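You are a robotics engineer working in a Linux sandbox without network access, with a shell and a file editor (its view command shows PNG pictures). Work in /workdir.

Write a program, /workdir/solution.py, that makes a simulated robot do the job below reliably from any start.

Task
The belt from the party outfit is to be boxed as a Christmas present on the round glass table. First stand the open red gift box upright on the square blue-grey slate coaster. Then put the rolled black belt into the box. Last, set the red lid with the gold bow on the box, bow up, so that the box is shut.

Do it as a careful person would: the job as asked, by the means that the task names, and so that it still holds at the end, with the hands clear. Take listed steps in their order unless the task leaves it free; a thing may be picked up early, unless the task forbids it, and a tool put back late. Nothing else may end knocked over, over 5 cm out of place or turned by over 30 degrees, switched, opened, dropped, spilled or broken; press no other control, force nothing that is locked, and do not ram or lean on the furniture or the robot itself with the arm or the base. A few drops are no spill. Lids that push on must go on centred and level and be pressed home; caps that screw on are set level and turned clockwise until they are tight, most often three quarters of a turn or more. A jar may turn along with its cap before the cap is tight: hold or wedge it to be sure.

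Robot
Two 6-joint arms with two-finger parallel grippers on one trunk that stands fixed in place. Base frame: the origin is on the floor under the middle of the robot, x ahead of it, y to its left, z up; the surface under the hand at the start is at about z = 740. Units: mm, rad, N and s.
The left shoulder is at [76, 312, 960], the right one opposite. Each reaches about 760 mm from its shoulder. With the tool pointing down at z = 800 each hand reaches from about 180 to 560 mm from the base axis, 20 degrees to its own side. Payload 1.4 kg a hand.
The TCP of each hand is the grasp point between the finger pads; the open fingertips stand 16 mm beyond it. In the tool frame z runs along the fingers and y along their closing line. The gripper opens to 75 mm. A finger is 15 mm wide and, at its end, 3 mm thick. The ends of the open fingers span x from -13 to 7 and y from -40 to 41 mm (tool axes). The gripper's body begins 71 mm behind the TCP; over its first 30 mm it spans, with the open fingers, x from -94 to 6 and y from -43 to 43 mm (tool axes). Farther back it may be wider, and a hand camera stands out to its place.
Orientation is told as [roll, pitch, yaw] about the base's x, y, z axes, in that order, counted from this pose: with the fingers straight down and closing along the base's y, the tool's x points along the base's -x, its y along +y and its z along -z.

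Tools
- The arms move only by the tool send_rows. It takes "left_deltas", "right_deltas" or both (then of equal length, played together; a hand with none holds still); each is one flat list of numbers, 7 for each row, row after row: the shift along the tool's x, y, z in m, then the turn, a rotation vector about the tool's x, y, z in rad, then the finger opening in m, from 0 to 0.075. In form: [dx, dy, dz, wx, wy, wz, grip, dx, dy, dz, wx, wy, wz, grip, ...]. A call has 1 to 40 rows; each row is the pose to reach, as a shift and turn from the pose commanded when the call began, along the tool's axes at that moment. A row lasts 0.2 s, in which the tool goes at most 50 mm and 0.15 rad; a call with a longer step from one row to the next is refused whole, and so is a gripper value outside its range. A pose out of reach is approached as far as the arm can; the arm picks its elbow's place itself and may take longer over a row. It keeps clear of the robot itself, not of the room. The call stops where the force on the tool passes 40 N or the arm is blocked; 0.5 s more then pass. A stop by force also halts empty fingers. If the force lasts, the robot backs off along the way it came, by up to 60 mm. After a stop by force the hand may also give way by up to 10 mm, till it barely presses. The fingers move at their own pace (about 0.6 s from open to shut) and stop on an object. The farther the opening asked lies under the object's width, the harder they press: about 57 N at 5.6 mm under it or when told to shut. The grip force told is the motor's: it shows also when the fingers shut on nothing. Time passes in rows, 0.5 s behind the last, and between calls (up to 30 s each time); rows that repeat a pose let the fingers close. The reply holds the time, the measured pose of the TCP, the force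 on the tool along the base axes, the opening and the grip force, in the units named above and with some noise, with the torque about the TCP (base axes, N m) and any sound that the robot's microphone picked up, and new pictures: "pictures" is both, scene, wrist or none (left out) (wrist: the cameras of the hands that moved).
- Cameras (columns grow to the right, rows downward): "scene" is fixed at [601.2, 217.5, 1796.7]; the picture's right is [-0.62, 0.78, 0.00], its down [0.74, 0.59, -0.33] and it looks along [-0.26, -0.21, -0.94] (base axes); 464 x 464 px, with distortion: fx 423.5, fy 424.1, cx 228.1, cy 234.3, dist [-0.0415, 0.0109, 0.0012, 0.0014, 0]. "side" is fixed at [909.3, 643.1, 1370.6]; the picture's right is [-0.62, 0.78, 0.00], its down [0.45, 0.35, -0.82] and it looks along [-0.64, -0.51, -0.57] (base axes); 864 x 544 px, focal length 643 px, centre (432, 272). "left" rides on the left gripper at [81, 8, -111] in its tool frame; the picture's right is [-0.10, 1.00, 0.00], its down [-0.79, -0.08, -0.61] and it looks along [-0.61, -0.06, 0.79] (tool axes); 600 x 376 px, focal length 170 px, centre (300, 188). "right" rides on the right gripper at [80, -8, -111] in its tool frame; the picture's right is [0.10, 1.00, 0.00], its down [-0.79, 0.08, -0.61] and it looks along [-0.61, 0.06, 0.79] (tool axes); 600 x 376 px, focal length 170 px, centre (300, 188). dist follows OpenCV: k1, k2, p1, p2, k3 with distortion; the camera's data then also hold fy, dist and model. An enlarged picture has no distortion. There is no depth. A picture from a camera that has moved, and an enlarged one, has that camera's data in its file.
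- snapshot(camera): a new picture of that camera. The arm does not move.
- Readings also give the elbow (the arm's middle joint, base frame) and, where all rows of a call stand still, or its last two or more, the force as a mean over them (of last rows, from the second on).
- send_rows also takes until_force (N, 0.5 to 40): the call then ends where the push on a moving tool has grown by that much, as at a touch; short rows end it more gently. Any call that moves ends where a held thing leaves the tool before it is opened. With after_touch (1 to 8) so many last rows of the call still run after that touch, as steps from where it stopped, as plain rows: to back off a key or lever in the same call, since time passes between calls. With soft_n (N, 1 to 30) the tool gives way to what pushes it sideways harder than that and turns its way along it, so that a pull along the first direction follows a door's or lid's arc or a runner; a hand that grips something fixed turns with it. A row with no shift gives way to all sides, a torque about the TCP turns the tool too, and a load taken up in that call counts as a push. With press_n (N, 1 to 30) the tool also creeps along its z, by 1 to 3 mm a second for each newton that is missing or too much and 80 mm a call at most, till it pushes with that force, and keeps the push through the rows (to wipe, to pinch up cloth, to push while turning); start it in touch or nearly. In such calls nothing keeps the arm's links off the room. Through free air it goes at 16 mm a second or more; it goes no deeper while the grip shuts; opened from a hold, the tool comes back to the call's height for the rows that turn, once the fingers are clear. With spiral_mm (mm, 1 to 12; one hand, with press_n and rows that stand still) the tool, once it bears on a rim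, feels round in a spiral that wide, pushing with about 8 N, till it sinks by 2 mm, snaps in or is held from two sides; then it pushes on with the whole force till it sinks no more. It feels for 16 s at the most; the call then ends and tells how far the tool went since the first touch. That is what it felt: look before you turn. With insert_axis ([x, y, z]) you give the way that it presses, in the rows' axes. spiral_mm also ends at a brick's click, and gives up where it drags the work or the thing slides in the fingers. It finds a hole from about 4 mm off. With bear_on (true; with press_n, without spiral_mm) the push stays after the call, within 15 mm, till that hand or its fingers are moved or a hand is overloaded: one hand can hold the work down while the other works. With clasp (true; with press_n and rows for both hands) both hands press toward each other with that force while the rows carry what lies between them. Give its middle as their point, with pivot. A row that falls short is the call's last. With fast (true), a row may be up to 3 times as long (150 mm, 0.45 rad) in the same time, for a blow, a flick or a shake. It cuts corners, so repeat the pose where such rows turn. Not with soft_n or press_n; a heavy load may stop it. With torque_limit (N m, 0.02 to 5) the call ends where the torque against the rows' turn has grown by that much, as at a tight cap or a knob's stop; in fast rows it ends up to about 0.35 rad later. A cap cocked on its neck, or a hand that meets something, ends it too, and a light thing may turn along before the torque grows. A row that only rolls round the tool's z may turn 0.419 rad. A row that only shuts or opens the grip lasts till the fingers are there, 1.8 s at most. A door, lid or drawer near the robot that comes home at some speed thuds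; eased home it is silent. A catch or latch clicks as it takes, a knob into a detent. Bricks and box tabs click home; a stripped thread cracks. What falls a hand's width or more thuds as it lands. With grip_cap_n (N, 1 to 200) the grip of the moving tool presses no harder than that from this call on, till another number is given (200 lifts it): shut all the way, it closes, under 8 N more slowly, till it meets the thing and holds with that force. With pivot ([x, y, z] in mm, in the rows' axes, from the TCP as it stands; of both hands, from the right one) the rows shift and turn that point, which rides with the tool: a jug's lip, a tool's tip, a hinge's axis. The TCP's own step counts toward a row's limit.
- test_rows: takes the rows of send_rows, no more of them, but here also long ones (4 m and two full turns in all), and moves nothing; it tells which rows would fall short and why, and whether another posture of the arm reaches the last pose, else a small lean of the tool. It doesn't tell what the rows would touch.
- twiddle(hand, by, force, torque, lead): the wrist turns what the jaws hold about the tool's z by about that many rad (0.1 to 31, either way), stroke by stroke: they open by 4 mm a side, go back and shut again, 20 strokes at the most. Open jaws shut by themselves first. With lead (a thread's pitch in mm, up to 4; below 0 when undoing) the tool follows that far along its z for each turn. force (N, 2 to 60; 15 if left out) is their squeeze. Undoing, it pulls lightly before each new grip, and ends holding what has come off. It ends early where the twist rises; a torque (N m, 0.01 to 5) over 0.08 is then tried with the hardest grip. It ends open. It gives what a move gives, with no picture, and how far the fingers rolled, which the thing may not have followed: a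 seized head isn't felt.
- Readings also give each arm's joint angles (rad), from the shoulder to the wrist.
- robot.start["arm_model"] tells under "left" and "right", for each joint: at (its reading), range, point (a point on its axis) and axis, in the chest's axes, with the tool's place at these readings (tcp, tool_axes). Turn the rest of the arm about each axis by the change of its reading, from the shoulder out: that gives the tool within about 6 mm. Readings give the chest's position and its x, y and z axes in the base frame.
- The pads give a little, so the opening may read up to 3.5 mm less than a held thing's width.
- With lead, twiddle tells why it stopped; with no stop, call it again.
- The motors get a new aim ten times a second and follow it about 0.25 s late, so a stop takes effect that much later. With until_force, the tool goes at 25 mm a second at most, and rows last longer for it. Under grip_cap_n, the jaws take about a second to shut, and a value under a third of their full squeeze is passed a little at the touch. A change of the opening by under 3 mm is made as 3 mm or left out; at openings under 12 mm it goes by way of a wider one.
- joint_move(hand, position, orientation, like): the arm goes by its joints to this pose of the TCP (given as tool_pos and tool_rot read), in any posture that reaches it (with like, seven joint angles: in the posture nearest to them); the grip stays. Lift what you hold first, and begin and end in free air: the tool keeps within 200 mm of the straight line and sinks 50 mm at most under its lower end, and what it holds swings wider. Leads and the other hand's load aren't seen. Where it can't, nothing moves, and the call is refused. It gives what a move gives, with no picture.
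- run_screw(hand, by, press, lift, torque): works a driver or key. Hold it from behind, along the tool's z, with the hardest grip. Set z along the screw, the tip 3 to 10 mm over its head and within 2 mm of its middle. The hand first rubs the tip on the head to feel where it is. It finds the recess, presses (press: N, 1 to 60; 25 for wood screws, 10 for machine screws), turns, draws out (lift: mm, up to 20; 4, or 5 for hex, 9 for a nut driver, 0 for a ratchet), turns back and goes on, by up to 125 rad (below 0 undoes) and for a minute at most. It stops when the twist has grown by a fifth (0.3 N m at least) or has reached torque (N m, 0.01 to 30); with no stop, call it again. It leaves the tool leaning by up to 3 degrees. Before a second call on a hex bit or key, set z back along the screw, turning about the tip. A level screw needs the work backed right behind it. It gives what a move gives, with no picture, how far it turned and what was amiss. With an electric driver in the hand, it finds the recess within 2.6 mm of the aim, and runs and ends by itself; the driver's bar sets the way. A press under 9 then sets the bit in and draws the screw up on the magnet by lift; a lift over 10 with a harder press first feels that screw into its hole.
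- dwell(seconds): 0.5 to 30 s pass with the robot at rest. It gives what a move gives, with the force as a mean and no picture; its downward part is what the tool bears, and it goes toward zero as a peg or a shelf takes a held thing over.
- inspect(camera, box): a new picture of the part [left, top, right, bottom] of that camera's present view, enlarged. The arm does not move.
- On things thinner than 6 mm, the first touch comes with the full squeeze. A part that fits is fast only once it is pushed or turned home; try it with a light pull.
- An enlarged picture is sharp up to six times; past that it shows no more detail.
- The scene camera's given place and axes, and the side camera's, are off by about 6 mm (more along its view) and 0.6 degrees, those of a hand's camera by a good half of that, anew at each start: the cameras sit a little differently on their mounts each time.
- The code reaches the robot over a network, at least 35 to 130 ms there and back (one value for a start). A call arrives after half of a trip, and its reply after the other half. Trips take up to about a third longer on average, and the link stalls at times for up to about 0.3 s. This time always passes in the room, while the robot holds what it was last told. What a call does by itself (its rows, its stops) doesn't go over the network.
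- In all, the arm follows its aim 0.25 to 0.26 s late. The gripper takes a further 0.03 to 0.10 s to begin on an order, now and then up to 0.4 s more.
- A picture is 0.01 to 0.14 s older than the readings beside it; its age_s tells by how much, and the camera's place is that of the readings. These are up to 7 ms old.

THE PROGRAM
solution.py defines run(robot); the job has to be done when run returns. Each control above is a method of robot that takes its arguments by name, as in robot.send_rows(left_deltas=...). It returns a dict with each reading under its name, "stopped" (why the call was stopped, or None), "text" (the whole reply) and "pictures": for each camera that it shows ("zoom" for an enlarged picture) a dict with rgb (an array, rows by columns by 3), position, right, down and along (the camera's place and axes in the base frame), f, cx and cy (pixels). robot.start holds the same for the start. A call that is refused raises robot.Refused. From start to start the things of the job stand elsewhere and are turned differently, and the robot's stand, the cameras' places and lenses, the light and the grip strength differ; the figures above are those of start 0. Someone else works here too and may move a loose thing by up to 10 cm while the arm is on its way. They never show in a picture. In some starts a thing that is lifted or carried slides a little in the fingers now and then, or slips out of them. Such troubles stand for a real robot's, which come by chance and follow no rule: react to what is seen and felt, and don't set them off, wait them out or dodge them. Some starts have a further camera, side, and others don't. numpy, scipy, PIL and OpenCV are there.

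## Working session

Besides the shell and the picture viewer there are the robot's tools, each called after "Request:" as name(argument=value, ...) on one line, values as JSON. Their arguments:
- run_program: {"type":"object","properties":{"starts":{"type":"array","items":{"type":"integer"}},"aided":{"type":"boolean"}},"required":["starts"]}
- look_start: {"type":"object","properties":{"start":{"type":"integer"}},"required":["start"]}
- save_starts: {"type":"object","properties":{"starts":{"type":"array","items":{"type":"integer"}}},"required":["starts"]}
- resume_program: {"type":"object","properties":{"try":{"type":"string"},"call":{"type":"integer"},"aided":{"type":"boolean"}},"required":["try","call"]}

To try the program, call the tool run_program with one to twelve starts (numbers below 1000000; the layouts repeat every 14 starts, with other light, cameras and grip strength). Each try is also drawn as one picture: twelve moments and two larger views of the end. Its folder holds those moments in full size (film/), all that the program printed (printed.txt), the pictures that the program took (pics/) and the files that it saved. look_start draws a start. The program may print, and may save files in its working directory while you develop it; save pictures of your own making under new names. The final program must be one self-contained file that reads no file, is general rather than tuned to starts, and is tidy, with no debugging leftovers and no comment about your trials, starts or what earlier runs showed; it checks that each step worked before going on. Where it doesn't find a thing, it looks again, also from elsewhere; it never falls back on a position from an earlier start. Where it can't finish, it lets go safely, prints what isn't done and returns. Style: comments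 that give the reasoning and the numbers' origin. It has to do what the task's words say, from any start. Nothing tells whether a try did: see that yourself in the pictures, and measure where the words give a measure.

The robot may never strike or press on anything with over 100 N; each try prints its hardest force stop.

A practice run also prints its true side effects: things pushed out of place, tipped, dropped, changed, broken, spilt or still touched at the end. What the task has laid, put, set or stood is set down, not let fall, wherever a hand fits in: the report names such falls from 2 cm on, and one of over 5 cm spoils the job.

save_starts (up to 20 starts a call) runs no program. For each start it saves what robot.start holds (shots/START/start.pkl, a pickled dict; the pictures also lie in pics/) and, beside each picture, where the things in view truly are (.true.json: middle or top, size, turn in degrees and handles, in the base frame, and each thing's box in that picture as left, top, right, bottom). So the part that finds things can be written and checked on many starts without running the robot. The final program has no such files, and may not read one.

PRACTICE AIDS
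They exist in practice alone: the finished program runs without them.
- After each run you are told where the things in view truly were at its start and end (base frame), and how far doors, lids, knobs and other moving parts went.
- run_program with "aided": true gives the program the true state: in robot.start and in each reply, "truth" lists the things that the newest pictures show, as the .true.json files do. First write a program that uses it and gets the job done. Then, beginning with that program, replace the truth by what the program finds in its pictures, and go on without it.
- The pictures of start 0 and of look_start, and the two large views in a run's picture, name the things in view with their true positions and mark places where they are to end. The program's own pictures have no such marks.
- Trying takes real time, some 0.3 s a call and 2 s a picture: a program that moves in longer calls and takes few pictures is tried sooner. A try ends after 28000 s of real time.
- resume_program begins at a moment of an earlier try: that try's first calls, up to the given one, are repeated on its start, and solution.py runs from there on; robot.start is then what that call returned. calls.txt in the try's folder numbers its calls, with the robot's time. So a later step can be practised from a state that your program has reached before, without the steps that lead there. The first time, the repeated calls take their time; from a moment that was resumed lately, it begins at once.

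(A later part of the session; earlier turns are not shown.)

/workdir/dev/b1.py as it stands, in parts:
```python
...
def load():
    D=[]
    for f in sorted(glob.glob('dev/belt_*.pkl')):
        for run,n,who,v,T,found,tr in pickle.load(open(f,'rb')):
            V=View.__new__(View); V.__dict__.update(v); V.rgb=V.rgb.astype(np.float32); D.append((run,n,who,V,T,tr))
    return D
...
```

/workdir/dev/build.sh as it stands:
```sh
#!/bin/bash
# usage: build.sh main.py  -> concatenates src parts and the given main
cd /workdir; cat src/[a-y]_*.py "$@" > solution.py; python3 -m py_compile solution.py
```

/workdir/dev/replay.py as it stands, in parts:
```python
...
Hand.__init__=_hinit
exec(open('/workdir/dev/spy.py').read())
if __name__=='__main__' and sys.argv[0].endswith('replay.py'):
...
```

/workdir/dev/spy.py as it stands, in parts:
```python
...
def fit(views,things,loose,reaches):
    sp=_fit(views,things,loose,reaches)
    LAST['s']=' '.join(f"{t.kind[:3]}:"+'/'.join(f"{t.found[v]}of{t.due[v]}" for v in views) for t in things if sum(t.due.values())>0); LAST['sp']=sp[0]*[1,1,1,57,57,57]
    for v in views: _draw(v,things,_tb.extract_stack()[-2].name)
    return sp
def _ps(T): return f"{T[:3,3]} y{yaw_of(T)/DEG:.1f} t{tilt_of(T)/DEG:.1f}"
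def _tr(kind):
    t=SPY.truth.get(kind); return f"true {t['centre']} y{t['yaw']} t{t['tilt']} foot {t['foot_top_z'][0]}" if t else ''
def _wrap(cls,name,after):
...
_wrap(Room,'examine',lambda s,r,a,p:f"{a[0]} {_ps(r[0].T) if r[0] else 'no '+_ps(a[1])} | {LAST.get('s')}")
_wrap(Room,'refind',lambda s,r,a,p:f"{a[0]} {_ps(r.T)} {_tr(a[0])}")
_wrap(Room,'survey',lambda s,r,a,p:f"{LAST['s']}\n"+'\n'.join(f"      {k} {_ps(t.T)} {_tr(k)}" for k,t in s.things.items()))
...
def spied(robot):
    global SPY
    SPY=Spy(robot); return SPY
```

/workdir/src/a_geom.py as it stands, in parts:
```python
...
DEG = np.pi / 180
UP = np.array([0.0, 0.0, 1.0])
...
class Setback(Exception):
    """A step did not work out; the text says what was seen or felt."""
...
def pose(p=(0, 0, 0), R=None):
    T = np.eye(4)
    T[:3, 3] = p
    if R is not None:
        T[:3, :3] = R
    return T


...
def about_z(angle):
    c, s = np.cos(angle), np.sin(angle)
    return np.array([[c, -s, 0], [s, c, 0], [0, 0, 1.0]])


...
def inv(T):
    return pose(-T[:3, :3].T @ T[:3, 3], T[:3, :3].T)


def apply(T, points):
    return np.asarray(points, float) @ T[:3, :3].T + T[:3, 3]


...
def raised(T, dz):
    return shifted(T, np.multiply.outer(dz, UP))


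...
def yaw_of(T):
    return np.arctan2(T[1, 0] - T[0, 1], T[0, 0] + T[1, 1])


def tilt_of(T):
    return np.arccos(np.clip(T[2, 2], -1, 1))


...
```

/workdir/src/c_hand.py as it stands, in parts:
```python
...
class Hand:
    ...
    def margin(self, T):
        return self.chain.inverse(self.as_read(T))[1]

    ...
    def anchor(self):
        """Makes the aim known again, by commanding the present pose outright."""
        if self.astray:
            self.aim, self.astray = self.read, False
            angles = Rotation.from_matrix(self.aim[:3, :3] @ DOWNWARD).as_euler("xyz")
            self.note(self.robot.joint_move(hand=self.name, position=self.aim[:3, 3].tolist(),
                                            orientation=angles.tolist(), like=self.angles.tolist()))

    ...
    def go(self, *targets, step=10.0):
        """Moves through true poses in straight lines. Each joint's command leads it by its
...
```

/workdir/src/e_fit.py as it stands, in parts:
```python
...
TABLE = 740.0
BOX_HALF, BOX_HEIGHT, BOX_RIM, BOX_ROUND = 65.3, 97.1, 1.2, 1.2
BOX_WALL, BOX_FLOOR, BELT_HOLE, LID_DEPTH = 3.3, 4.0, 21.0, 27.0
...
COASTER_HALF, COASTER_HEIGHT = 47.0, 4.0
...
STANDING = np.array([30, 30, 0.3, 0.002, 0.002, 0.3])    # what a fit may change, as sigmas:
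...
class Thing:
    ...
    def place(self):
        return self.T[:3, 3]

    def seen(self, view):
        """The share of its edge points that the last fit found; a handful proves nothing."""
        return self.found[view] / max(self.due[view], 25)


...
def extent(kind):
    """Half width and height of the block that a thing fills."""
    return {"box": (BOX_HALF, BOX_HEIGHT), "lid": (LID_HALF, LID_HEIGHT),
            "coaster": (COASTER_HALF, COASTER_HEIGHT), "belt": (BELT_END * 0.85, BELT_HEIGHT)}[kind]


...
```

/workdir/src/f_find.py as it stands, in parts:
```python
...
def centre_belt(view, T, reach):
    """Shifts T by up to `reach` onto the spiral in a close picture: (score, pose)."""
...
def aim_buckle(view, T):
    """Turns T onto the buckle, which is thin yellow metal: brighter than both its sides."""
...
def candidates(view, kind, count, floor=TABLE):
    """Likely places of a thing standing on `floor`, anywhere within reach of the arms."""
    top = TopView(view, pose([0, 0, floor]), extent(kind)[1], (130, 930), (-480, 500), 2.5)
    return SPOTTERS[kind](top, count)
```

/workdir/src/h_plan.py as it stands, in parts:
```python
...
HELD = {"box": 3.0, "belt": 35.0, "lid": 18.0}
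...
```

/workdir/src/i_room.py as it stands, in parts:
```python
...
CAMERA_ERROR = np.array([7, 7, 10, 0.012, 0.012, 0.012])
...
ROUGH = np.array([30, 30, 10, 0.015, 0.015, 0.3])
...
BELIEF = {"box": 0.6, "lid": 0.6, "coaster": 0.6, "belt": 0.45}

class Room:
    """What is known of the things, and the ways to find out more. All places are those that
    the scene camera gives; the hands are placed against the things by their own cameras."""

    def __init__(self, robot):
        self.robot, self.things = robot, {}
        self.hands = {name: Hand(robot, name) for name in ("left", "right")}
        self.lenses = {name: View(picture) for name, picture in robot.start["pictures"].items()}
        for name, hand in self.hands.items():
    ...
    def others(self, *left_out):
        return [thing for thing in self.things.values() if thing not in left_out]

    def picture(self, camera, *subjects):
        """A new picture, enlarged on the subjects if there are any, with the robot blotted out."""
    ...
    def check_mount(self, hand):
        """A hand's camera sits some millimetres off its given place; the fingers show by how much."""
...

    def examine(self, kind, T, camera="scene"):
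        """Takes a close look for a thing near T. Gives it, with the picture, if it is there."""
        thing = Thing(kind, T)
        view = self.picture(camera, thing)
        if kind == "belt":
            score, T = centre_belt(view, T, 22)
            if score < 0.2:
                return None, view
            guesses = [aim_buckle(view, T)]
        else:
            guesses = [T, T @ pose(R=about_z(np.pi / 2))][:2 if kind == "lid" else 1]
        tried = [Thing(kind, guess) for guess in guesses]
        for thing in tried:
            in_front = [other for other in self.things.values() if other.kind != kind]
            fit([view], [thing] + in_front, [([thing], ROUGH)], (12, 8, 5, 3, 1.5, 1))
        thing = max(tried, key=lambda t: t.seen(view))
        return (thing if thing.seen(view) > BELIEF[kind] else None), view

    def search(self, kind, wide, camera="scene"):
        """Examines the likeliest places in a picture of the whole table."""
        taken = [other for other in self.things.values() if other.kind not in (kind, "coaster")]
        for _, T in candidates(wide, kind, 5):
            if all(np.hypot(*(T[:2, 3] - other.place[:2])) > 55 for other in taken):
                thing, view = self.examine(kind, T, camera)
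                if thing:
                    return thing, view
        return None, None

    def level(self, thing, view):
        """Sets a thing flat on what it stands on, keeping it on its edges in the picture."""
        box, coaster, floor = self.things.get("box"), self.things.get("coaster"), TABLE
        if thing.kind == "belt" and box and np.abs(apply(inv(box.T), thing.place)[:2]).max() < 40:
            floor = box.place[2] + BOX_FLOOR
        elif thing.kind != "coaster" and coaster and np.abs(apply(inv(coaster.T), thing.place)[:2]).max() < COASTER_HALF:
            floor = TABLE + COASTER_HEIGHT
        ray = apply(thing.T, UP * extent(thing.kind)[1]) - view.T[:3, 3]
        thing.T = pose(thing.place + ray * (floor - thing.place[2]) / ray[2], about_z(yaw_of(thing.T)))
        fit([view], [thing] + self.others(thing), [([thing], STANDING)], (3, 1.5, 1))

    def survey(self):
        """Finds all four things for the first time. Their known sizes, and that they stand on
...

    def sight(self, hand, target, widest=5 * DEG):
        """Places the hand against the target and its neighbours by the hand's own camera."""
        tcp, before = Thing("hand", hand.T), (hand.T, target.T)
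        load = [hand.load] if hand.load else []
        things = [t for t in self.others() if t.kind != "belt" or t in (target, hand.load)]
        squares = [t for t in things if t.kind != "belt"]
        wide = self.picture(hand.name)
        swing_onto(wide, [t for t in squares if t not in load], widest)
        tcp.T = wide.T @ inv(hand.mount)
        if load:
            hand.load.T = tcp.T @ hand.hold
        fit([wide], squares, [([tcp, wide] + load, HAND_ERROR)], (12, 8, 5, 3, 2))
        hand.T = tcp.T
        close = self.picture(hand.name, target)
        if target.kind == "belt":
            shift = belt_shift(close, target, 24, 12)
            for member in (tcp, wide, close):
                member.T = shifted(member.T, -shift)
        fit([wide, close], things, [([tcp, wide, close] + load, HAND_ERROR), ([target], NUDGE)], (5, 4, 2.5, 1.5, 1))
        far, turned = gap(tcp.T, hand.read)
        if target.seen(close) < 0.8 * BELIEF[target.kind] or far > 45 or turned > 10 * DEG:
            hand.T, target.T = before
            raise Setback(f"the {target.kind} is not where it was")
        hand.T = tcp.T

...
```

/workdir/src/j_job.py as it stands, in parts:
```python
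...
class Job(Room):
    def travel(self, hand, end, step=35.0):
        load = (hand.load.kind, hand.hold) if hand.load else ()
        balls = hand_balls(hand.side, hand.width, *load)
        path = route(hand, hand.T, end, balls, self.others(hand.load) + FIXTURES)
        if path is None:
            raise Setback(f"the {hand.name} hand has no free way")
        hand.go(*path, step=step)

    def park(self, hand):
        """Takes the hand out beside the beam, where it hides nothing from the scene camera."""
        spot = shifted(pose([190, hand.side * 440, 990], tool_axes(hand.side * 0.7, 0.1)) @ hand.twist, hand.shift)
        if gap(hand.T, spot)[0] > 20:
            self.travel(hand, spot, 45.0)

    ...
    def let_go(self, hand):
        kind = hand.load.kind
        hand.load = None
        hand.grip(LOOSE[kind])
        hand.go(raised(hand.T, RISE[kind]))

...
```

Request:
run_program(starts=[0], aided=true)

```text
start 0: the program ran to its end; ended at 19 s after 14 calls; force stops 0; side effects: none; picture: runs/019_start0/film.png
truly, at the start (base frame, mm): gift box middle [577.0, 167.0, 788.0], turned -95.0 degrees; slate coaster middle [418.0, 142.0, 742.0], turned -42.0 degrees; rolled belt middle [326.0, -240.0, 759.0], turned -99.0 degrees; gift box top [577.0, 167.0, 744.0], turned -95.0 degrees; gift box lid middle [517.0, -132.0, 766.0], turned 68.0 degrees
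truly, at the end (base frame, mm): gift box middle [599.0, 72.0, 789.0], turned -94.0 degrees; slate coaster middle [418.0, 142.0, 742.0], turned -42.0 degrees; rolled belt middle [326.0, -240.0, 759.0], turned -99.0 degrees; gift box top [599.0, 72.0, 744.0], turned -94.0 degrees; gift box lid middle [517.0, -132.0, 766.0], turned 68.0 degrees
  1 go l err [0.2 1.1 1.2] 0.1 F[2.8 1.2 3.3]
  3 check_mount left [-5.2 -1.5 -0.9] | fin:81of89 fin:88of89
  4 go r err [0.5 1.4 0.6] 0.2 F[ 4.6 -1.9  3.1]
  6 check_mount right [ 5.1  1.9 -3. ] | fin:84of89 fin:87of89
  8 examine lid [ 516.8 -124.5  736.4] y68.2 t0.2 | lid:137of190
  9 examine box [575.6 171.9 736.9] y84.7 t0.0 | box:256of256
 10 examine belt [ 328.5 -218.1  732.1] y-98.6 t0.4 | bel:224of241
 11 examine coaster [418.  147.3 738.6] y47.9 t0.3 | coa:98of98 box:12of12
 11 survey lid:180of190/0of0/0of0/0of0 box:0of0/256of256/0of0/12of12 bel:0of0/0of0/221of240/0of0 coa:0of0/35of39/0of0/91of98
      lid [ 516.4 -126.6  740. ] y68.2 t0.0 true [517.0, -132.0, 766.0] y68.0 t0 foot 740.0
      box [575.4 170.2 739.9] y84.7 t0.0 true [577.0, 167.0, 788.0] y-95.0 t0 foot 740.0
      belt [ 329.2 -218.2  739.9] y-99.2 t0.0 true [326.0, -240.0, 759.0] y-99.0 t1 foot 739.0
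      coaster [417.5 145.3 740. ] y47.8 t0.0 true [418.0, 142.0, 742.0] y-42.0 t0 foot 740.0
 11 choose box left c0.3 pitch 30 m0.84/1.07 skew 0 seat [417.5 145.3 744. ] y51.2 t0.0
 12 go l err [-0.9  1.6 -1.8] 0.5 F[-8.1  1.1 -1.3]
 14 sight SETBACK the box is not where it was | lid:17of45/15of46 box:14of188/6of189
SETBACK the box is not where it was
```

```bash
cd /workdir; python3 - <<'E'
s=open('src/i_room.py').read()
a=s.index('    def examine(')
b=s.index('    def sight(')
s=s[:a]+'''    def examine(self, kind, T, camera="scene"):
        """Takes a close look for a thing near T. Gives it, with the picture, if it is there."""
        view = self.picture(camera, Thing(kind, T))
        if kind == "belt":
            score, T = centre_belt(view, T, 22)
            guesses = [T, aim_buckle(view, T)] if score > 0.2 else []
        else:
            guesses = [T, T @ pose(R=about_z(np.pi / 2))][:2 if kind == "lid" else 1]
        tried = [Thing(kind, guess) for guess in guesses]
        for thing in tried:
            in_front = [other for other in self.others() if other.kind != kind]
            fit([view], [thing] + in_front, [([thing], ROUGH)], (12, 8, 5, 3, 1.5, 1))
        thing = max(tried, key=lambda t: t.seen(view), default=None)
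        return (thing, view) if thing and thing.seen(view) > BELIEF[kind] else (None, None)

    def search(self, kind, camera="scene"):
        """Examines the likeliest places in a picture of the whole table."""
        for _, T in candidates(self.picture(camera), kind, 5):
            thing, view = self.examine(kind, T, camera)
            if thing:
                return thing, view
        return None, None

    def floor_under(self, thing):
        box, coaster = self.things.get("box"), self.things.get("coaster")
        if thing.kind == "belt" and box and offset(thing, box) < 40:
            return box.place[2] + BOX_FLOOR
        if thing.kind != "coaster" and coaster and offset(thing, coaster) < COASTER_HALF:
            return TABLE + COASTER_HEIGHT
        return TABLE

    def level(self, thing, view):
        """Sets a thing flat on what it stands on, keeping it on its edges in the picture."""
        ray = apply(thing.T, UP * extent(thing.kind)[1]) - view.T[:3, 3]
        thing.T = pose(thing.place + ray * (self.floor_under(thing) - thing.place[2]) / ray[2], about_z(yaw_of(thing.T)))
        fit([view], [thing] + self.others(thing), [([thing], STANDING)], (3, 1.5, 1))

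    def find(self, kind):
        """Looks where the thing was, and failing that, all over the table. Gives the picture."""
        thing, view = self.examine(kind, self.things[kind].T) if kind in self.things else (None, None)
        if not thing:
            thing, view = self.search(kind)
        if not thing:
            raise Setback(f"the {kind} is not to be seen")
        self.things[kind] = thing
        if thing.place[2] < TABLE + 35:
            self.level(thing, view)
        return view

    def survey(self):
        """Finds all four things for the first time. Their known sizes, and that they stand on
        one level top, also correct the scene camera's pose."""
        views = [self.find(kind) for kind in ("lid", "box", "belt", "coaster")]
        things = self.others()
        fit(views, things, [([self.lenses["scene"]] + views, CAMERA_ERROR)] + [([t], STANDING) for t in things], (2, 1.5, 1))

'''+s[b:]
s=s.replace('''class Room:''','''def offset(thing, base):
    """How far a thing's middle lies from that of a square one, along the latter's sides."""
    return np.abs(apply(inv(base.T), thing.place)[:2]).max()


class Room:''')
open('src/i_room.py','w').write(s)
s=open('src/j_job.py').read()
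s+='''
    def put_back(self, hand):
        """Sets the load down where it came from. The way there stays high, since the other
        things may no longer be where they were seen."""
        spot = self.origin @ inv(hand.hold)
        height = max(hand.T[2, 3] - spot[2, 3], 0)
        while height > 25 and hand.margin(raised(spot, height)) < 0.05:
            height -= 15
        if np.hypot(*(hand.T - spot)[:2, 3]) > 25:
            self.travel(hand, raised(spot, height), 20.0)
        hand.go(raised(spot, min(height, 15)), raised(spot, -3), step=7.0)
        self.let_go(hand)

    def recover(self, hand):
        """After a setback: frees the hand and lifts it over the height of the box."""
        hand.anchor()
        if hand.load and hand.width > 0.4 * HELD[hand.load.kind]:
            self.put_back(hand)
        hand.load = None
        lifts = np.arange(0, TABLE + 180 - hand.T[2, 3], 10)
        lifts = lifts[hand.margin(raised(hand.T, lifts)) > -0.05]
        if len(lifts):
            hand.go(raised(hand.T, lifts[-1]), step=15.0)

    def next_step(self):
        """Looks the table over, with the hands out of the way, for the first step not done."""
        for hand in self.hands.values():
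            self.park(hand)
        things = self.things
        self.find("lid")
        lid = things["lid"]
        if lid.place[2] > TABLE + 35:
            seated = abs(lid.place[2] - things["box"].place[2] - BOX_HEIGHT + LID_DEPTH) < 7 and tilt_of(lid.T) < 3 * DEG
            return None if seated else self.close_box
        self.find("box")
        if offset(things["box"], things["coaster"]) > 60:
            self.find("coaster")
        self.find("belt")
        if offset(things["box"], things["coaster"]) > 12:
            return self.stand_box
        return self.pack_belt if offset(things["belt"], things["box"]) > 30 else self.close_box

    def work(self):
        for hand in self.hands.values():
            self.park(hand)
            self.check_mount(hand)
        self.survey()
        step = self.stand_box
        for _ in range(12):
            try:
                step()
            except Setback as setback:
                print(f"Setback: {setback}.")
                for hand in self.hands.values():
                    self.recover(hand)
            step = self.next_step()
            if step is None:
                return
'''
open('src/j_job.py','w').write(s)
s=open('dev/spy.py').read()
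s=s.replace('''_wrap(Room,'refind',lambda s,r,a,p:f"{a[0]} {_ps(r.T)} {_tr(a[0])}")''','''_wrap(Room,'find',lambda s,r,a,p:f"{a[0]} {_ps(s.things[a[0]].T)} {_tr(a[0])}")''')
open('dev/spy.py','w').write(s)
E
cat > dev/m1.py <<'E'
def run(robot):
    import contextlib
    with contextlib.redirect_stdout(open('log.txt','w')):
        try: Job(spied(robot)).work()
        except Setback as e: print('GAVE UP',e)
    print(''.join(l[:160] for l in open('log.txt') if l.startswith(('Setback','GAVE','   !!','Not','Done'))))
E
dev/build.sh dev/spy.py dev/m1.py
```

```text
(no output)
```

Request:
run_program(starts=[0], aided=true)

```text
start 0: the program ran to its end; ended at 170 s after 140 calls; force stops 0; side effects: none; picture: runs/020_start0/film.png
truly, at the start (base frame, mm): gift box middle [577.0, 167.0, 788.0], turned -95.0 degrees; slate coaster middle [418.0, 142.0, 742.0], turned -42.0 degrees; rolled belt middle [326.0, -240.0, 759.0], turned -99.0 degrees; gift box top [577.0, 167.0, 744.0], turned -95.0 degrees; gift box lid middle [517.0, -132.0, 766.0], turned 68.0 degrees
truly, at the end (base frame, mm): gift box middle [420.0, 149.0, 793.0], turned -129.0 degrees; slate coaster middle [418.0, 142.0, 742.0], turned -42.0 degrees; rolled belt middle [415.0, 140.0, 767.0], turned -90.0 degrees; gift box top [420.0, 149.0, 748.0], turned -129.0 degrees; gift box lid middle [421.0, 150.0, 841.0], turned 51.0 degrees
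```

```bash
cd /workdir; sed -n '/choose belt/,$p' runs/020_start0/log.txt | sed 's/ E \[[^]]*\] \[[^]]*\]//; s/ sp \[.*//' | cut -c1-260 | grep -v "examine" | tail -62
```

```text
 75 sight r dE [-0.4  1.3 -0.4] 0.2 | lid:24of24/0of0 box:170of170/170of170 bel:61of69/96of103
 76 go r err [-1.6 -2.4  2.6] 0.5 F[-1.2 -2.4  2.6]
 78 go r err [-1.   0.4 -3.9] 0.3 F[-4.8 -7.8 -3.4]
 79 go r err [1.1 0.5 5.3] 0.9 F[ 2.5 -1.7  1.3]
 80 find lid [ 516.1 -126.5  740. ] y68.2 t0.0 true [517.0, -132.0, 766.0] y68.0 t0 foot 740.0
 81 find box [415.8 145.1 743.9] y51.4 t0.1 true [417.0, 142.0, 793.0] y-129.0 t0 foot 744.0
 82 find belt [410.9 153.1 747.9] y-89.6 t0.0 true [412.0, 133.0, 767.0] y-90.0 t1 foot 747.0
 82 choose lid right c1.2 pitch 35 m0.98/0.67 skew 0 seat [415.8 145.1 814. ] y51.4 t0.1
 83 go r err [ 0.9 -0.3 -0.5] 0.3 F[-7.2 -1.5 -0.4]
 85 sight r dE [-2.4  5.6 10.1] 4.3 | lid:125of146/124of147 box:136of165/154of164
 85 choose lid right c1.2 pitch 35 m1.01/0.60 skew 0 seat [415.8 145.1 814. ] y51.4 t0.1
 86 go r err [0.9 0.3 3.2] 0.2 F[ 0.6 -0.4  2.4]
 88 sight r dE [-0.6 -0.5 -0.1] 0.1 | lid:152of181/154of182 box:103of119/59of59
 89 go r err [-1.4 -0.1 -1.4] 0.2 F[-1.1  0.4  1.4]
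 90 go r err [-2.2 -0.2 -1.9] 0.7 F[-5.7 -0.3 -0.2]
 91 go r err [-1.4 -0.2 -1.3] 0.4 F[ 2.9 -0.7  0.7]
 92 go r err [-0.9 -0.6 -0.9] 0.3 F[ 0.4 -0.7 -1.8]
 93 go r err [0.2 0.1 1.2] 0.2 F[-0.7  0.   1.1]
 95 check_load d [ 0.4  0.5 -0.4] [ 0.3 -0.2  0.3] w16.8 | lid:149of172 [ 517.3 -129.9  740.4] y68.2 t0.2 true [518.0, -132.0, 766.0] y68.0 t0 foot 740.0
 96 go r err [-2.6 -0.7 -4.8] 0.7 F[ 3.7  1.  -2.5]
 97 check_load d [ 0.1 -0.  -0.1] [ 0.1 -0.   0.1] w16.8 | lid:141of172 [ 514.3 -130.8  760.5] y68.2 t0.5 true [515.0, -133.0, 785.0] y68.0 t1 foot 758.0
 98 go r err [-0.4 -1.8  0.9] 0.4 F[ 0.5 -0.7  2.3]
 99 check_load d [-0.2 -0.1  0.1] [-0.3  0.1 -0.1] w16.8 | lid:143of172 [416.2 133.7 878.3] y51.4 t8.5 true [422.0, 122.0, 896.0] y52.0 t6 foot 861.0
101 sight r dE [ 3.4 -4.6 -7.3] 3.3 | lid:139of172/77of91 box:57of63/60of63
102 go r err [-0.9 -1.6 -6.4] 1.1 F[ 3.8  3.7 -1. ]
103 go r err [-0.8 -1.6 -2.8] 0.7 F[ 3.3  3.7 -0.5]
104 go r err [-1.  -1.2 -0.4] 0.4 F[4.4 6.6 0. ]
105 go r err [-1.5 -2.  -3.6] 0.6 F[-2.  -1.8  0.8]
107 watch_load r dE [-0.9  1.7 -0.5] 0.8 | lid:109of140/137of172 box:96of97/41of43 coa:0of14/0of0
      load [414.8 135.3 862.9] y52.1 t8.3 true [417.0, 129.0, 889.0] y52.0 t9 foot 849.0 | box [416.  144.8 743.9] y51.7 t0.1 true [417.0, 142.0, 793.0] y-129.0 t0 foot 744.0 | rel [ -8.   -4.9 118.9] y0.4 t8.2
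108 go r err [-0.8 -0.2 -5. ] 0.6 F[ 3.   4.6 -0.4]
109 go r err [-0.5 -0.4 -3.3] 0.4 F[ 0.8  1.7 -1.9]
110 go r err [-0.1 -0.2 -0. ] 0.2 F[ 0.5  1.2 -2.8]
112 watch_load r dE [-0.   0.4 -1.9] 0.9 | lid:103of139/142of172 box:96of96/49of50 coa:0of11/0of0
      load [415.5 136.1 865.8] y51.7 t9.4 true [417.0, 129.0, 893.0] y51.0 t9 foot 851.0 | box [416.  144.8 744. ] y51.8 t0.1 true [417.0, 142.0, 793.0] y-129.0 t0 foot 744.0 | rel [ -6.9  -4.9 121.8] y-0.0 t9.3
113 go r err [-1.3 -1.4  0.7] 0.6 F[-0.1  0.9  1.6]
115 watch_load r dE [0.2 0.1 3.4] 0.6 | lid:119of138/122of172 box:93of93/32of32 coa:0of8/0of0
      load [416.6 133.9 849.4] y51.6 t8.3 true [418.0, 127.0, 874.0] y51.0 t9 foot 833.0 | box [416.2 144.8 744. ] y51.5 t0.2 true [417.0, 142.0, 793.0] y-129.0 t0 foot 744.0 | rel [ -8.   -7.  105.5] y0.1 t8.2
116 go r err [-0.5 -1.7 -2. ] 0.5 F[-3.4 -5.3 -0.4]
118 watch_load r dE [ 1.4 -2.3 -0.6] 0.4 | lid:94of137/117of172 box:53of54/28of28
      load [417.5 142.5 842.9] y51.7 t8.7 true [419.0, 136.0, 868.0] y51.0 t9 foot 827.0 | box [416.4 144.8 744. ] y51.5 t0.2 true [417.0, 142.0, 793.0] y-129.0 t0 foot 744.0 | rel [-0.8 -2.2 98.9] y0.3 t8.5
119 go r err [ 0.2 -3.3 -1.9] 0.5 F[-4.6 -6.3 -0.9]
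121 watch_load r dE [ 2.7  2.4 -1. ] 0.5 | lid:80of113/121of172 box:0of40/40of40
      load [418.6 149.  828.2] y52.0 t0.7 true [417.0, 143.0, 854.0] y52.0 t1 foot 826.0 | box [418.7 148.4 744. ] y51.4 t0.2 true [417.0, 142.0, 793.0] y-128.0 t0 foot 744.0 | rel [ 0.7  0.5 84.2] y0.6 t0.8
122 go r err [ 1.4  0.5 -0.3] 0.4 F[4.7 4.5 0. ]
124 watch_load r dE [ 0.6  0.2 -0.8] 0.1 | lid:79of112/117of172 box:0of42/43of43
      load [418.2 147.9 817.1] y51.8 t0.4 true [416.0, 142.0, 843.0] y52.0 t1 foot 816.0 | box [419.3 149.4 744. ] y51.7 t0.2 true [417.0, 142.0, 793.0] y-128.0 t0 foot 744.0 | rel [-1.6  0.1 73.1] y0.1 t0.6
125 go r err [-1.  -2.5  1.9] 0.3 F[-2.  -4.3 -0.2]
127 watch_load r dE [-0.3 -1.4  0.1] 0.3 | lid:79of112/118of172 box:0of39/41of41
      load [417.7 148.3 816. ] y51.8 t0.3 true [417.0, 143.0, 842.0] y52.0 t0 foot 815.0 | box [418.5 148.6 744. ] y51.7 t0.2 true [417.0, 142.0, 793.0] y-128.0 t0 foot 744.0 | rel [-0.5  0.6 72. ] y0.0 t0.2
128 go r err [ 0.7 -1.1  5.5] 0.3 F[-3.5 -7.1  1.4]
130 watch_load r dE [-0.7 -1.1  0.5] 0.3 | lid:81of110/118of172 box:0of36/41of41
      load [418.3 149.6 815.1] y51.6 t0.7 true [418.0, 145.0, 841.0] y51.0 t0 foot 815.0 | box [418.1 149.5 744. ] y51.7 t0.2 true [417.0, 144.0, 793.0] y-128.0 t0 foot 744.0 | rel [ 0.5 -0.1 71.2] y-0.1 t0.5
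131 go r err [ 2.6  0.7 10.2] 0.6 F[ -7.4 -10.6   4.2]
133 watch_load r dE [-0.4 -0.2  0.6] 0.1 | lid:80of110/111of172 box:0of34/40of40
      load [420.2 153.2 814.9] y51.6 t0.6 true [420.0, 149.0, 841.0] y52.0 t0 foot 815.0 | box [419.5 152.9 744. ] y51.6 t0.2 true [420.0, 148.0, 793.0] y-128.0 t0 foot 744.0 | rel [ 1.  -0.3 70.9] y0.0 t0.4
134 go r err [ 1.3 -1.2 15. ] 0.7 F[ 0.1 -2.5  8.1]
136 watch_load r dE [-0.9 -1.9  0.4] 0.2 | lid:76of112/112of172 box:33of33/40of40
      load [419.5 152.7 814.5] y51.5 t0.4 true [421.0, 150.0, 841.0] y51.0 t0 foot 815.0 | box [418.7 152.2 744. ] y51.6 t0.2 true [420.0, 149.0, 793.0] y-129.0 t0 foot 744.0 | rel [ 1.1 -0.2 70.6] y-0.0 t0.2
138 go r err [-2.8  1.9 -4.9] 0.5 F[ 3.   2.2 -1.8]
139 go r err [ 0.8 -1.2  2.9] 1.1 F[ 3.6 -2.6  2. ]
140 find lid [419.8 153.1 815.8] y51.5 t0.4 true [421.0, 150.0, 841.0] y51.0 t0 foot 815.0
```

View /workdir/runs/020_start0/film.png

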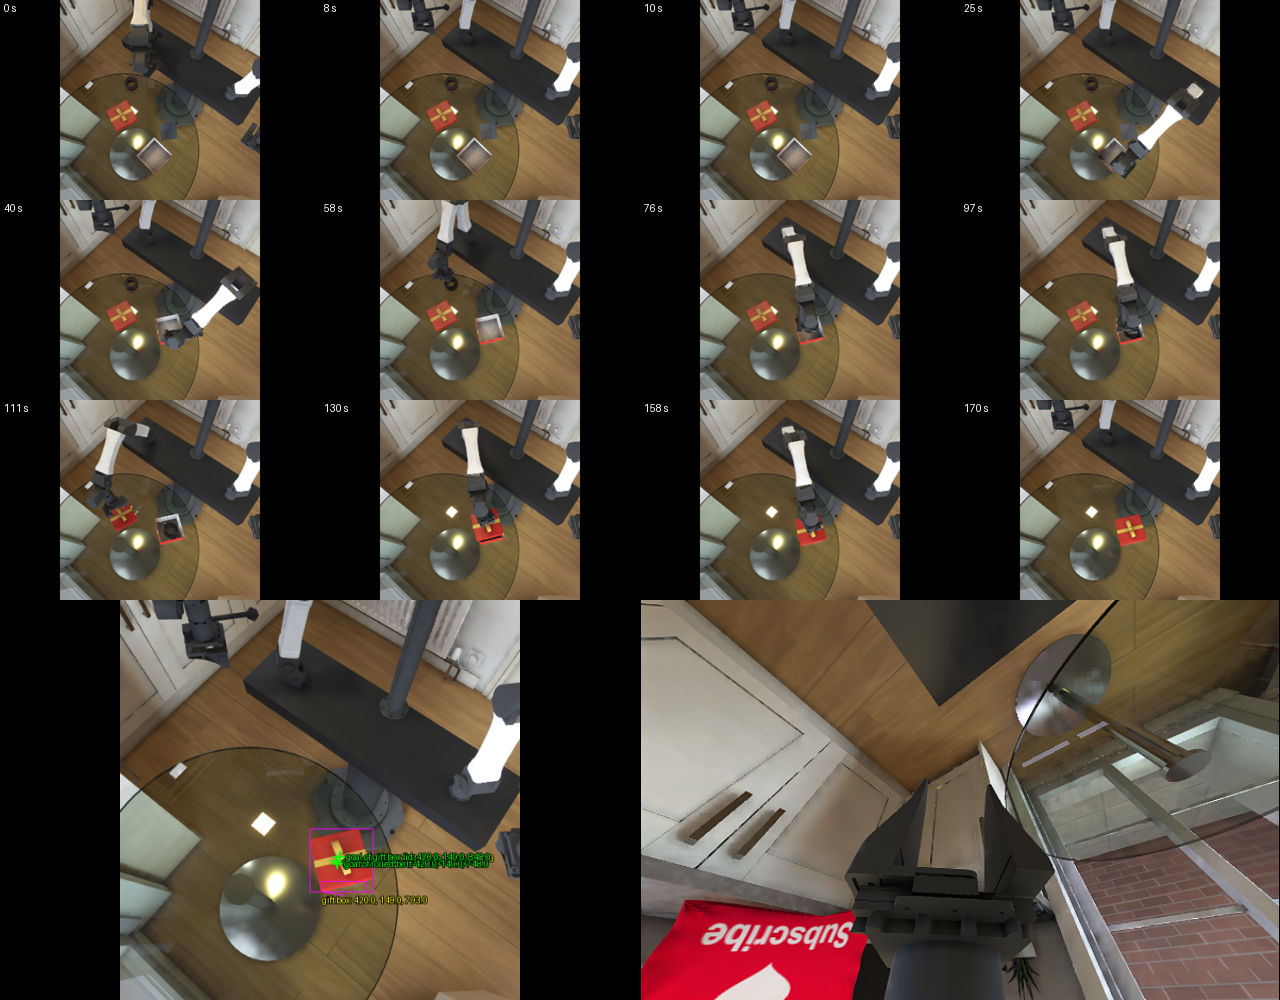

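```bash
cd /workdir && ls src dev && wc -l src/* && cat src/a_geom.py src/b_arm.py src/c_hand.py src/d_view.py
```

```text
dev:
b1.py
b2.py
belt_017_start2.pkl
belt_017_start3.pkl
belt_017_start4.pkl
belt_018_start0.pkl
build.sh
collect.py
common.py
f1.py
f2.py
f3.py
f4.py
g1.py
g2.py
g3.py
g4.py
h1.py
h2.py
h3.py
k0.py
k1.py
k2.py
k3.py
k4.py
k5.py
lib.py
m1.py
m2.py
m3.py
m4.py
m5.py
montage.py
p1.py
p2.py
replay.py
sh.py
show.py
spy.py
sum.py
t1.py
t2.py
t3.py
t4.py

src:
a_geom.py
b_arm.py
c_hand.py
d_view.py
e_fit.py
f_find.py
g_shape.py
h_plan.py
i_room.py
j_job.py
   96 src/a_geom.py
   56 src/b_arm.py
  106 src/c_hand.py
   61 src/d_view.py
  310 src/e_fit.py
  140 src/f_find.py
   87 src/g_shape.py
  174 src/h_plan.py
  179 src/i_room.py
  177 src/j_job.py
 1386 total
from collections import namedtuple
from itertools import product

import cv2
import numpy as np
from scipy import ndimage
from scipy.spatial.transform import Rotation

DEG = np.pi / 180
UP = np.array([0.0, 0.0, 1.0])
DOWNWARD = np.diag([-1.0, 1.0, -1.0])   # tool axes at orientation [0, 0, 0]


class Setback(Exception):
    """A step did not work out; the text says what was seen or felt."""


# ---------------------------------------------------------------- poses (4 x 4, mm)

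def pose(p=(0, 0, 0), R=None):
    T = np.eye(4)
    T[:3, 3] = p
    if R is not None:
        T[:3, :3] = R
    return T


def turn(vector):
    return cv2.Rodrigues(np.asarray(vector, float))[0]


def turn_vector(R):
    return Rotation.from_matrix(R[:3, :3]).as_rotvec()


def about_z(angle):
    c, s = np.cos(angle), np.sin(angle)
    return np.array([[c, -s, 0], [s, c, 0], [0, 0, 1.0]])


def about_y(angle):
    c, s = np.cos(angle), np.sin(angle)
    return np.array([[c, 0, s], [0, 1.0, 0], [-s, 0, c]])


def about_x(angle):
    c, s = np.cos(angle), np.sin(angle)
    return np.array([[1.0, 0, 0], [0, c, -s], [0, s, c]])


def inv(T):
    return pose(-T[:3, :3].T @ T[:3, 3], T[:3, :3].T)


def apply(T, points):
    return np.asarray(points, float) @ T[:3, :3].T + T[:3, 3]


def shifted(T, shift):
    return T + np.einsum("...i,ij,k->...jk", np.asarray(shift, float), np.eye(3, 4), np.eye(4)[3])


def raised(T, dz):
    return shifted(T, np.multiply.outer(dz, UP))


def between(A, B, s):
    R = A[:3, :3] @ turn(s * turn_vector(A[:3, :3].T @ B[:3, :3]))
    return pose((1 - s) * A[:3, 3] + s * B[:3, 3], R)


def gap(A, B):
    """Distance (mm) and angle (rad) between two poses."""
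    cosine = (np.sum(A[:3, :3] * B[:3, :3]) - 1) / 2
    return np.linalg.norm(A[:3, 3] - B[:3, 3]), np.arccos(np.clip(cosine, -1, 1))


def yaw_of(T):
    return np.arctan2(T[1, 0] - T[0, 1], T[0, 0] + T[1, 1])


def tilt_of(T):
    return np.arccos(np.clip(T[2, 2], -1, 1))


def wrap(angle, period=2 * np.pi):
    return (angle + period / 2) % period - period / 2


def unit(v):
    return v / (np.linalg.norm(v, axis=-1, keepdims=True) + 1e-12)


def tool_axes(heading, pitch=0.0, lean=0.0):
    """Fingers down, swung by `pitch` toward `heading` and by `lean` to the left of it."""
    return about_z(heading) @ about_x(lean) @ about_y(-pitch) @ DOWNWARD

# ---------------------------------------------------------------- the arms

# Link lengths of robot.start["arm_model"]. Joint angles are counted here alike for both
# arms: base turn, three pitches, wrist swing, roll.
SHOULDER_OUT, UPPER_ARM, WRIST_DROP = 20.0, 264.0, 74.0
FOREARM, FOREARM_RISE = np.hypot(245.0, 60.0), np.arctan2(60.0, 245.0)
WRIST_IN_TOOL = np.array([-44.0, 0.0, -166.3])      # where the last two axes cross


class Chain:
    """Forward and inverse kinematics of one arm."""

    def __init__(self, name, start):
        model = start["arm_model"][name]
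        self.base = np.array(start["chest position"]) + [*model["point"][0][:2], 0.0]
        mirror = -1.0 if name == "left" else 1.0
        sign = np.array([mirror, 1, 1, 1, -mirror, -mirror])
        zero = np.array([0, 0, np.pi / 2, np.pi / 2, np.pi / 2, 0])
        ends = np.delete(np.array(model["range"]), 2, axis=0)       # the third joint is fixed
        self.low, self.high = np.sort((ends.T - zero) * sign, axis=0)

    def joints(self, q):
        """Places of shoulder, elbow, wrist pitch axis and wrist crossing."""
        out = np.array([np.cos(q[0]), np.sin(q[0]), 0.0])
        fore, hand = FOREARM_RISE - q[1] - q[2], q[1] + q[2] + q[3]
        shoulder = self.base + SHOULDER_OUT * out
        elbow = shoulder + UPPER_ARM * (np.sin(q[1]) * out + np.cos(q[1]) * UP)
        wrist = elbow + FOREARM * (np.cos(fore) * out + np.sin(fore) * UP)
        return np.array([shoulder, elbow, wrist,
                         wrist - WRIST_DROP * (np.sin(hand) * out + np.cos(hand) * UP)])

    def forward(self, q):
        R = about_z(q[0]) @ about_y(q[1] + q[2] + q[3]) @ about_x(q[4]) @ about_z(q[5]) @ DOWNWARD
        return pose(self.joints(q)[3] - R @ WRIST_IN_TOOL, R)

    def inverse(self, T):
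        """Joint angles (elbow up) for one pose or many, and their margin: how far the nearest
        joint is from its end, in rad."""
        x, y, z = np.moveaxis(T[..., :3, :3] @ WRIST_IN_TOOL + T[..., :3, 3] - self.base, -1, 0)
        base_turn, radius = np.arctan2(y, x), np.hypot(x, y)
        M = T[..., :3, :3] @ DOWNWARD
        c, s = np.cos(base_turn)[..., None], np.sin(base_turn)[..., None]
        ahead, left = c * M[..., 0, :] + s * M[..., 1, :], c * M[..., 1, :] - s * M[..., 0, :]
        hand, swing = np.arctan2(ahead[..., 2], M[..., 2, 2]), -np.arcsin(np.clip(left[..., 2], -1, 1))
        out, up = radius - SHOULDER_OUT + WRIST_DROP * np.sin(hand), z + WRIST_DROP * np.cos(hand)
        cosine = (out ** 2 + up ** 2 - UPPER_ARM ** 2 - FOREARM ** 2) / (2 * UPPER_ARM * FOREARM)
        bend = np.arccos(np.clip(cosine, -1, 1))
        shoulder = np.arctan2(out, up) - np.arctan2(FOREARM * np.sin(bend), UPPER_ARM + FOREARM * np.cos(bend))
        elbow = bend - np.pi / 2 + FOREARM_RISE
        roll = np.arctan2(left[..., 0], left[..., 1])
        q = np.stack([base_turn, shoulder, elbow, hand - shoulder - elbow, swing, roll], -1)
        # Two more things count as ends: a nearly straight elbow, where the hand can't be
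        # steered in and out, and a wrist that comes within 150 mm of the arm's own foot.
        stretch = np.where(cosine < 1, bend - 0.3, 0.7 - cosine)
        return q, np.min([(q - self.low).min(-1), (self.high - q).min(-1), stretch, (radius - 150) / 150], axis=0)

# How far each joint (rad) stays behind its command on account of friction; measured by
# driving the joints slowly to and fro. At the fingertips this adds up to about 8 mm.
JOINT_LAG = np.array([2.3, 11.5, 6.5, 3.5, 4.2, 3.7]) / 1000


class Hand:
    """One arm with its gripper. Three poses of the TCP are kept: `aim` as commanded, `read`
    as the motors tell, and T, the true one as the cameras last showed it to differ from that."""

    def __init__(self, robot, name):
        self.robot, self.name = robot, name
        self.side = 1.0 if name == "left" else -1.0
        self.chain = Chain(name, robot.start)
        self.shift, self.twist = np.zeros(3), np.eye(4)
        self.note(robot.start)
        self.aim, self.opening = self.read.copy(), 75.0
        self.astray = False                     # after a stop, `aim` is only a guess
        self.load, self.hold = None, None       # the held thing and its pose in the tool frame

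    def note(self, reply):
        get = lambda key: np.array(reply[f"{self.name}_{key}"], float)
        self.read = pose(get("tool_pos"), Rotation.from_euler("xyz", get("tool_rot")).as_matrix() @ DOWNWARD)
        self.force, self.width, self.angles = get("ft_force"), float(get("grip_width")), get("joint angles")

    @property
    def T(self):
        return shifted(self.read @ self.twist, self.shift)

    @T.setter
    def T(self, true):
        self.shift = true[:3, 3] - self.read[:3, 3]
        self.twist = pose(R=self.read[:3, :3].T @ true[:3, :3])

    def as_read(self, T):
        return shifted(T @ self.twist.T, -self.shift)

    def margin(self, T):
        return self.chain.inverse(self.as_read(T))[1]

    def play(self, aims, **options):
        """Commands the poses, a row each."""
        for first in range(0, len(aims), 40):
            part, back = aims[first:first + 40], inv(self.aim)
            rows = [[*(back @ T)[:3, 3] / 1000, *turn_vector(back @ T), self.opening / 1000] for T in part]
            reply = self.robot.send_rows(**{f"{self.name}_deltas": np.ravel(rows).tolist()}, **options)
            self.note(reply)
            if self.load:
                self.load.T = self.T @ self.hold
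            if reply["stopped"] or "out of reach" in reply["text"]:
                # The robot has put its aim on the path, as far along as the tool got.
                path = [self.aim] + part
                steps = [between(a, b, s) for a, b in zip(path, path[1:]) for s in np.linspace(0, 1, 21)]
                self.aim, self.astray = min(steps, key=lambda T: np.dot(gap(T, self.read), [1, 100])), True
                raise Setback(f"the {self.name} arm was stopped ({reply['stopped'] or 'out of reach'})")
            self.aim = part[-1]

    def anchor(self):
        """Makes the aim known again, by commanding the present pose outright."""
        if self.astray:
            self.aim, self.astray = self.read, False
            angles = Rotation.from_matrix(self.aim[:3, :3] @ DOWNWARD).as_euler("xyz")
            self.note(self.robot.joint_move(hand=self.name, position=self.aim[:3, 3].tolist(),
                                            orientation=angles.tolist(), like=self.angles.tolist()))

    def follow(self, aims, step):
        """Runs along the commanded poses at up to `step` mm a row, easing in and out."""
        path = [self.aim] + list(aims)
        # A turn of 1 rad counts as 350 mm, which keeps the rows' turns within their limit.
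        way = np.cumsum([0] + [max(1e-6, *np.multiply(gap(a, b), [1, 350])) for a, b in zip(path, path[1:])])
        s = np.linspace(0, 1, 2 + int(1.5 * way[-1] / step))[1:]
        at = np.interp(way[-1] * (s - 0.5 * np.sin(2 * np.pi * s) / (2 * np.pi)), way, np.arange(len(path)))
        pieces = np.minimum(at.astype(int), len(path) - 2)
        self.play([between(path[k], path[k + 1], x - k) for k, x in zip(pieces, at)])

    def go(self, *targets, step=10.0):
        """Moves through true poses in straight lines. Each joint's command leads it by its
        friction lag, so the tool keeps to the lines within about 2 mm."""
        q = self.chain.inverse(self.read)[0]
        lead = self.chain.inverse(self.aim)[0] - q
        aims, last = [], self.T
        for target in targets:
            count = 1 + int(max(np.multiply(gap(last, target), [1, 350])) / 15)
            for s in np.arange(1, count + 1) / count:
                q_next, margin = self.chain.inverse(self.as_read(between(last, target, s)))
                if margin < -0.15:
                    raise Setback(f"the {self.name} arm does not reach that far")
                # A joint that turns back first has to cross its dead band; one that hardly
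                # has to move is left as it is.
                way, need = np.sign(q_next - q), np.clip(np.abs(q_next - q) / 0.001 - 0.3, 0, 1)
                lead += need * (way * np.clip(way * lead, 0.7 * JOINT_LAG, 2 * JOINT_LAG) - lead)
                q = q_next
                aims.append(self.chain.forward(q + lead))
            last = target
        self.follow(aims, step)

    def settle(self, target, within=1.5, step=10.0):
        """Goes to a pose and corrects until the readings agree with it."""
        for _ in range(4):
            self.go(target, step=step)
            if np.dot(gap(self.T, target), [1, 70]) < within:
                break

    def grip(self, opening, **options):
        self.opening = opening
        self.play([self.aim], **options)

# ---------------------------------------------------------------- pictures

class View:
    """A picture with its camera, whose pose is T."""

    def __init__(self, picture):
        self.rgb = np.asarray(picture["rgb"], np.float32)
        self.height, self.wide = self.rgb.shape[:2]
        axes = np.column_stack([picture[k] for k in ("right", "down", "along")])
        self.T = pose(picture["position"], Rotation.from_matrix(axes).as_matrix())
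        self.f = np.array([picture["f"], picture.get("fy", picture["f"])], float)
        self.centre = np.array([picture["cx"], picture["cy"]], float)
        self.dist = picture.get("dist")
        self.blind = np.zeros((self.height, self.wide), np.uint8)

    def pixels(self, local):
        xy = local[..., :2] / np.maximum(local[..., 2:], 1.0)
        if self.dist is not None:
            k1, k2, p1, p2, k3 = self.dist
            x, y = xy[..., 0], xy[..., 1]
            r2 = np.minimum(x * x + y * y, 2.0)
            radial = 1 + r2 * (k1 + r2 * (k2 + r2 * k3))
            xy = np.stack([x * radial + 2 * p1 * x * y + p2 * (r2 + 2 * x * x),
                           y * radial + 2 * p2 * x * y + p1 * (r2 + 2 * y * y)], -1)
        return xy * self.f + self.centre

    def project(self, points):
        return self.pixels(apply(inv(self.T), points))

    def depth(self, points):
        return (np.asarray(points) - self.T[:3, 3]) @ self.T[:3, 2]

    def inside(self, uv, border=2):
        return ((uv[..., 0] > border) & (uv[..., 0] < self.wide - border)
                & (uv[..., 1] > border) & (uv[..., 1] < self.height - border))

    def blot(self, points, radius):
        """Marks as blind what lies behind the hull of some balls: a part of the robot."""
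        depth = self.depth(points)
        if depth.min() > 20:
            ring = np.exp(2j * np.pi * np.arange(8) / 8).view(float).reshape(8, 1, 2)
            uv = self.project(points) + ring * (radius * self.f[0] / depth)[:, None]
            cv2.fillConvexPoly(self.blind, cv2.convexHull(np.int32(np.clip(uv, -1e4, 1e4).reshape(-1, 2))), 1)

    def shows(self, points):
        uv = self.project(points)
        pixel = np.int32(np.clip(uv, 0, [self.wide - 1, self.height - 1]))
        return self.inside(uv) & (self.depth(points) > 25) & (self.blind[pixel[..., 1], pixel[..., 0]] == 0)

    def sample(self, uv, image=None):
        """Picture values at uv (rows x columns x 2); pixel centres lie at half numbers."""
        uv = (uv - 0.5).astype(np.float32)
        return cv2.remap(self.rgb if image is None else image, uv[..., 0], uv[..., 1],
                         cv2.INTER_LINEAR, borderMode=cv2.BORDER_REPLICATE)


def redness(rgb):
    """About 0.6 on the red card; under 0.25 on wood, gold, white and grey."""
    return (rgb[..., 0] - rgb[..., 1]) / (rgb[..., 0] + rgb[..., 1] + 20)
```

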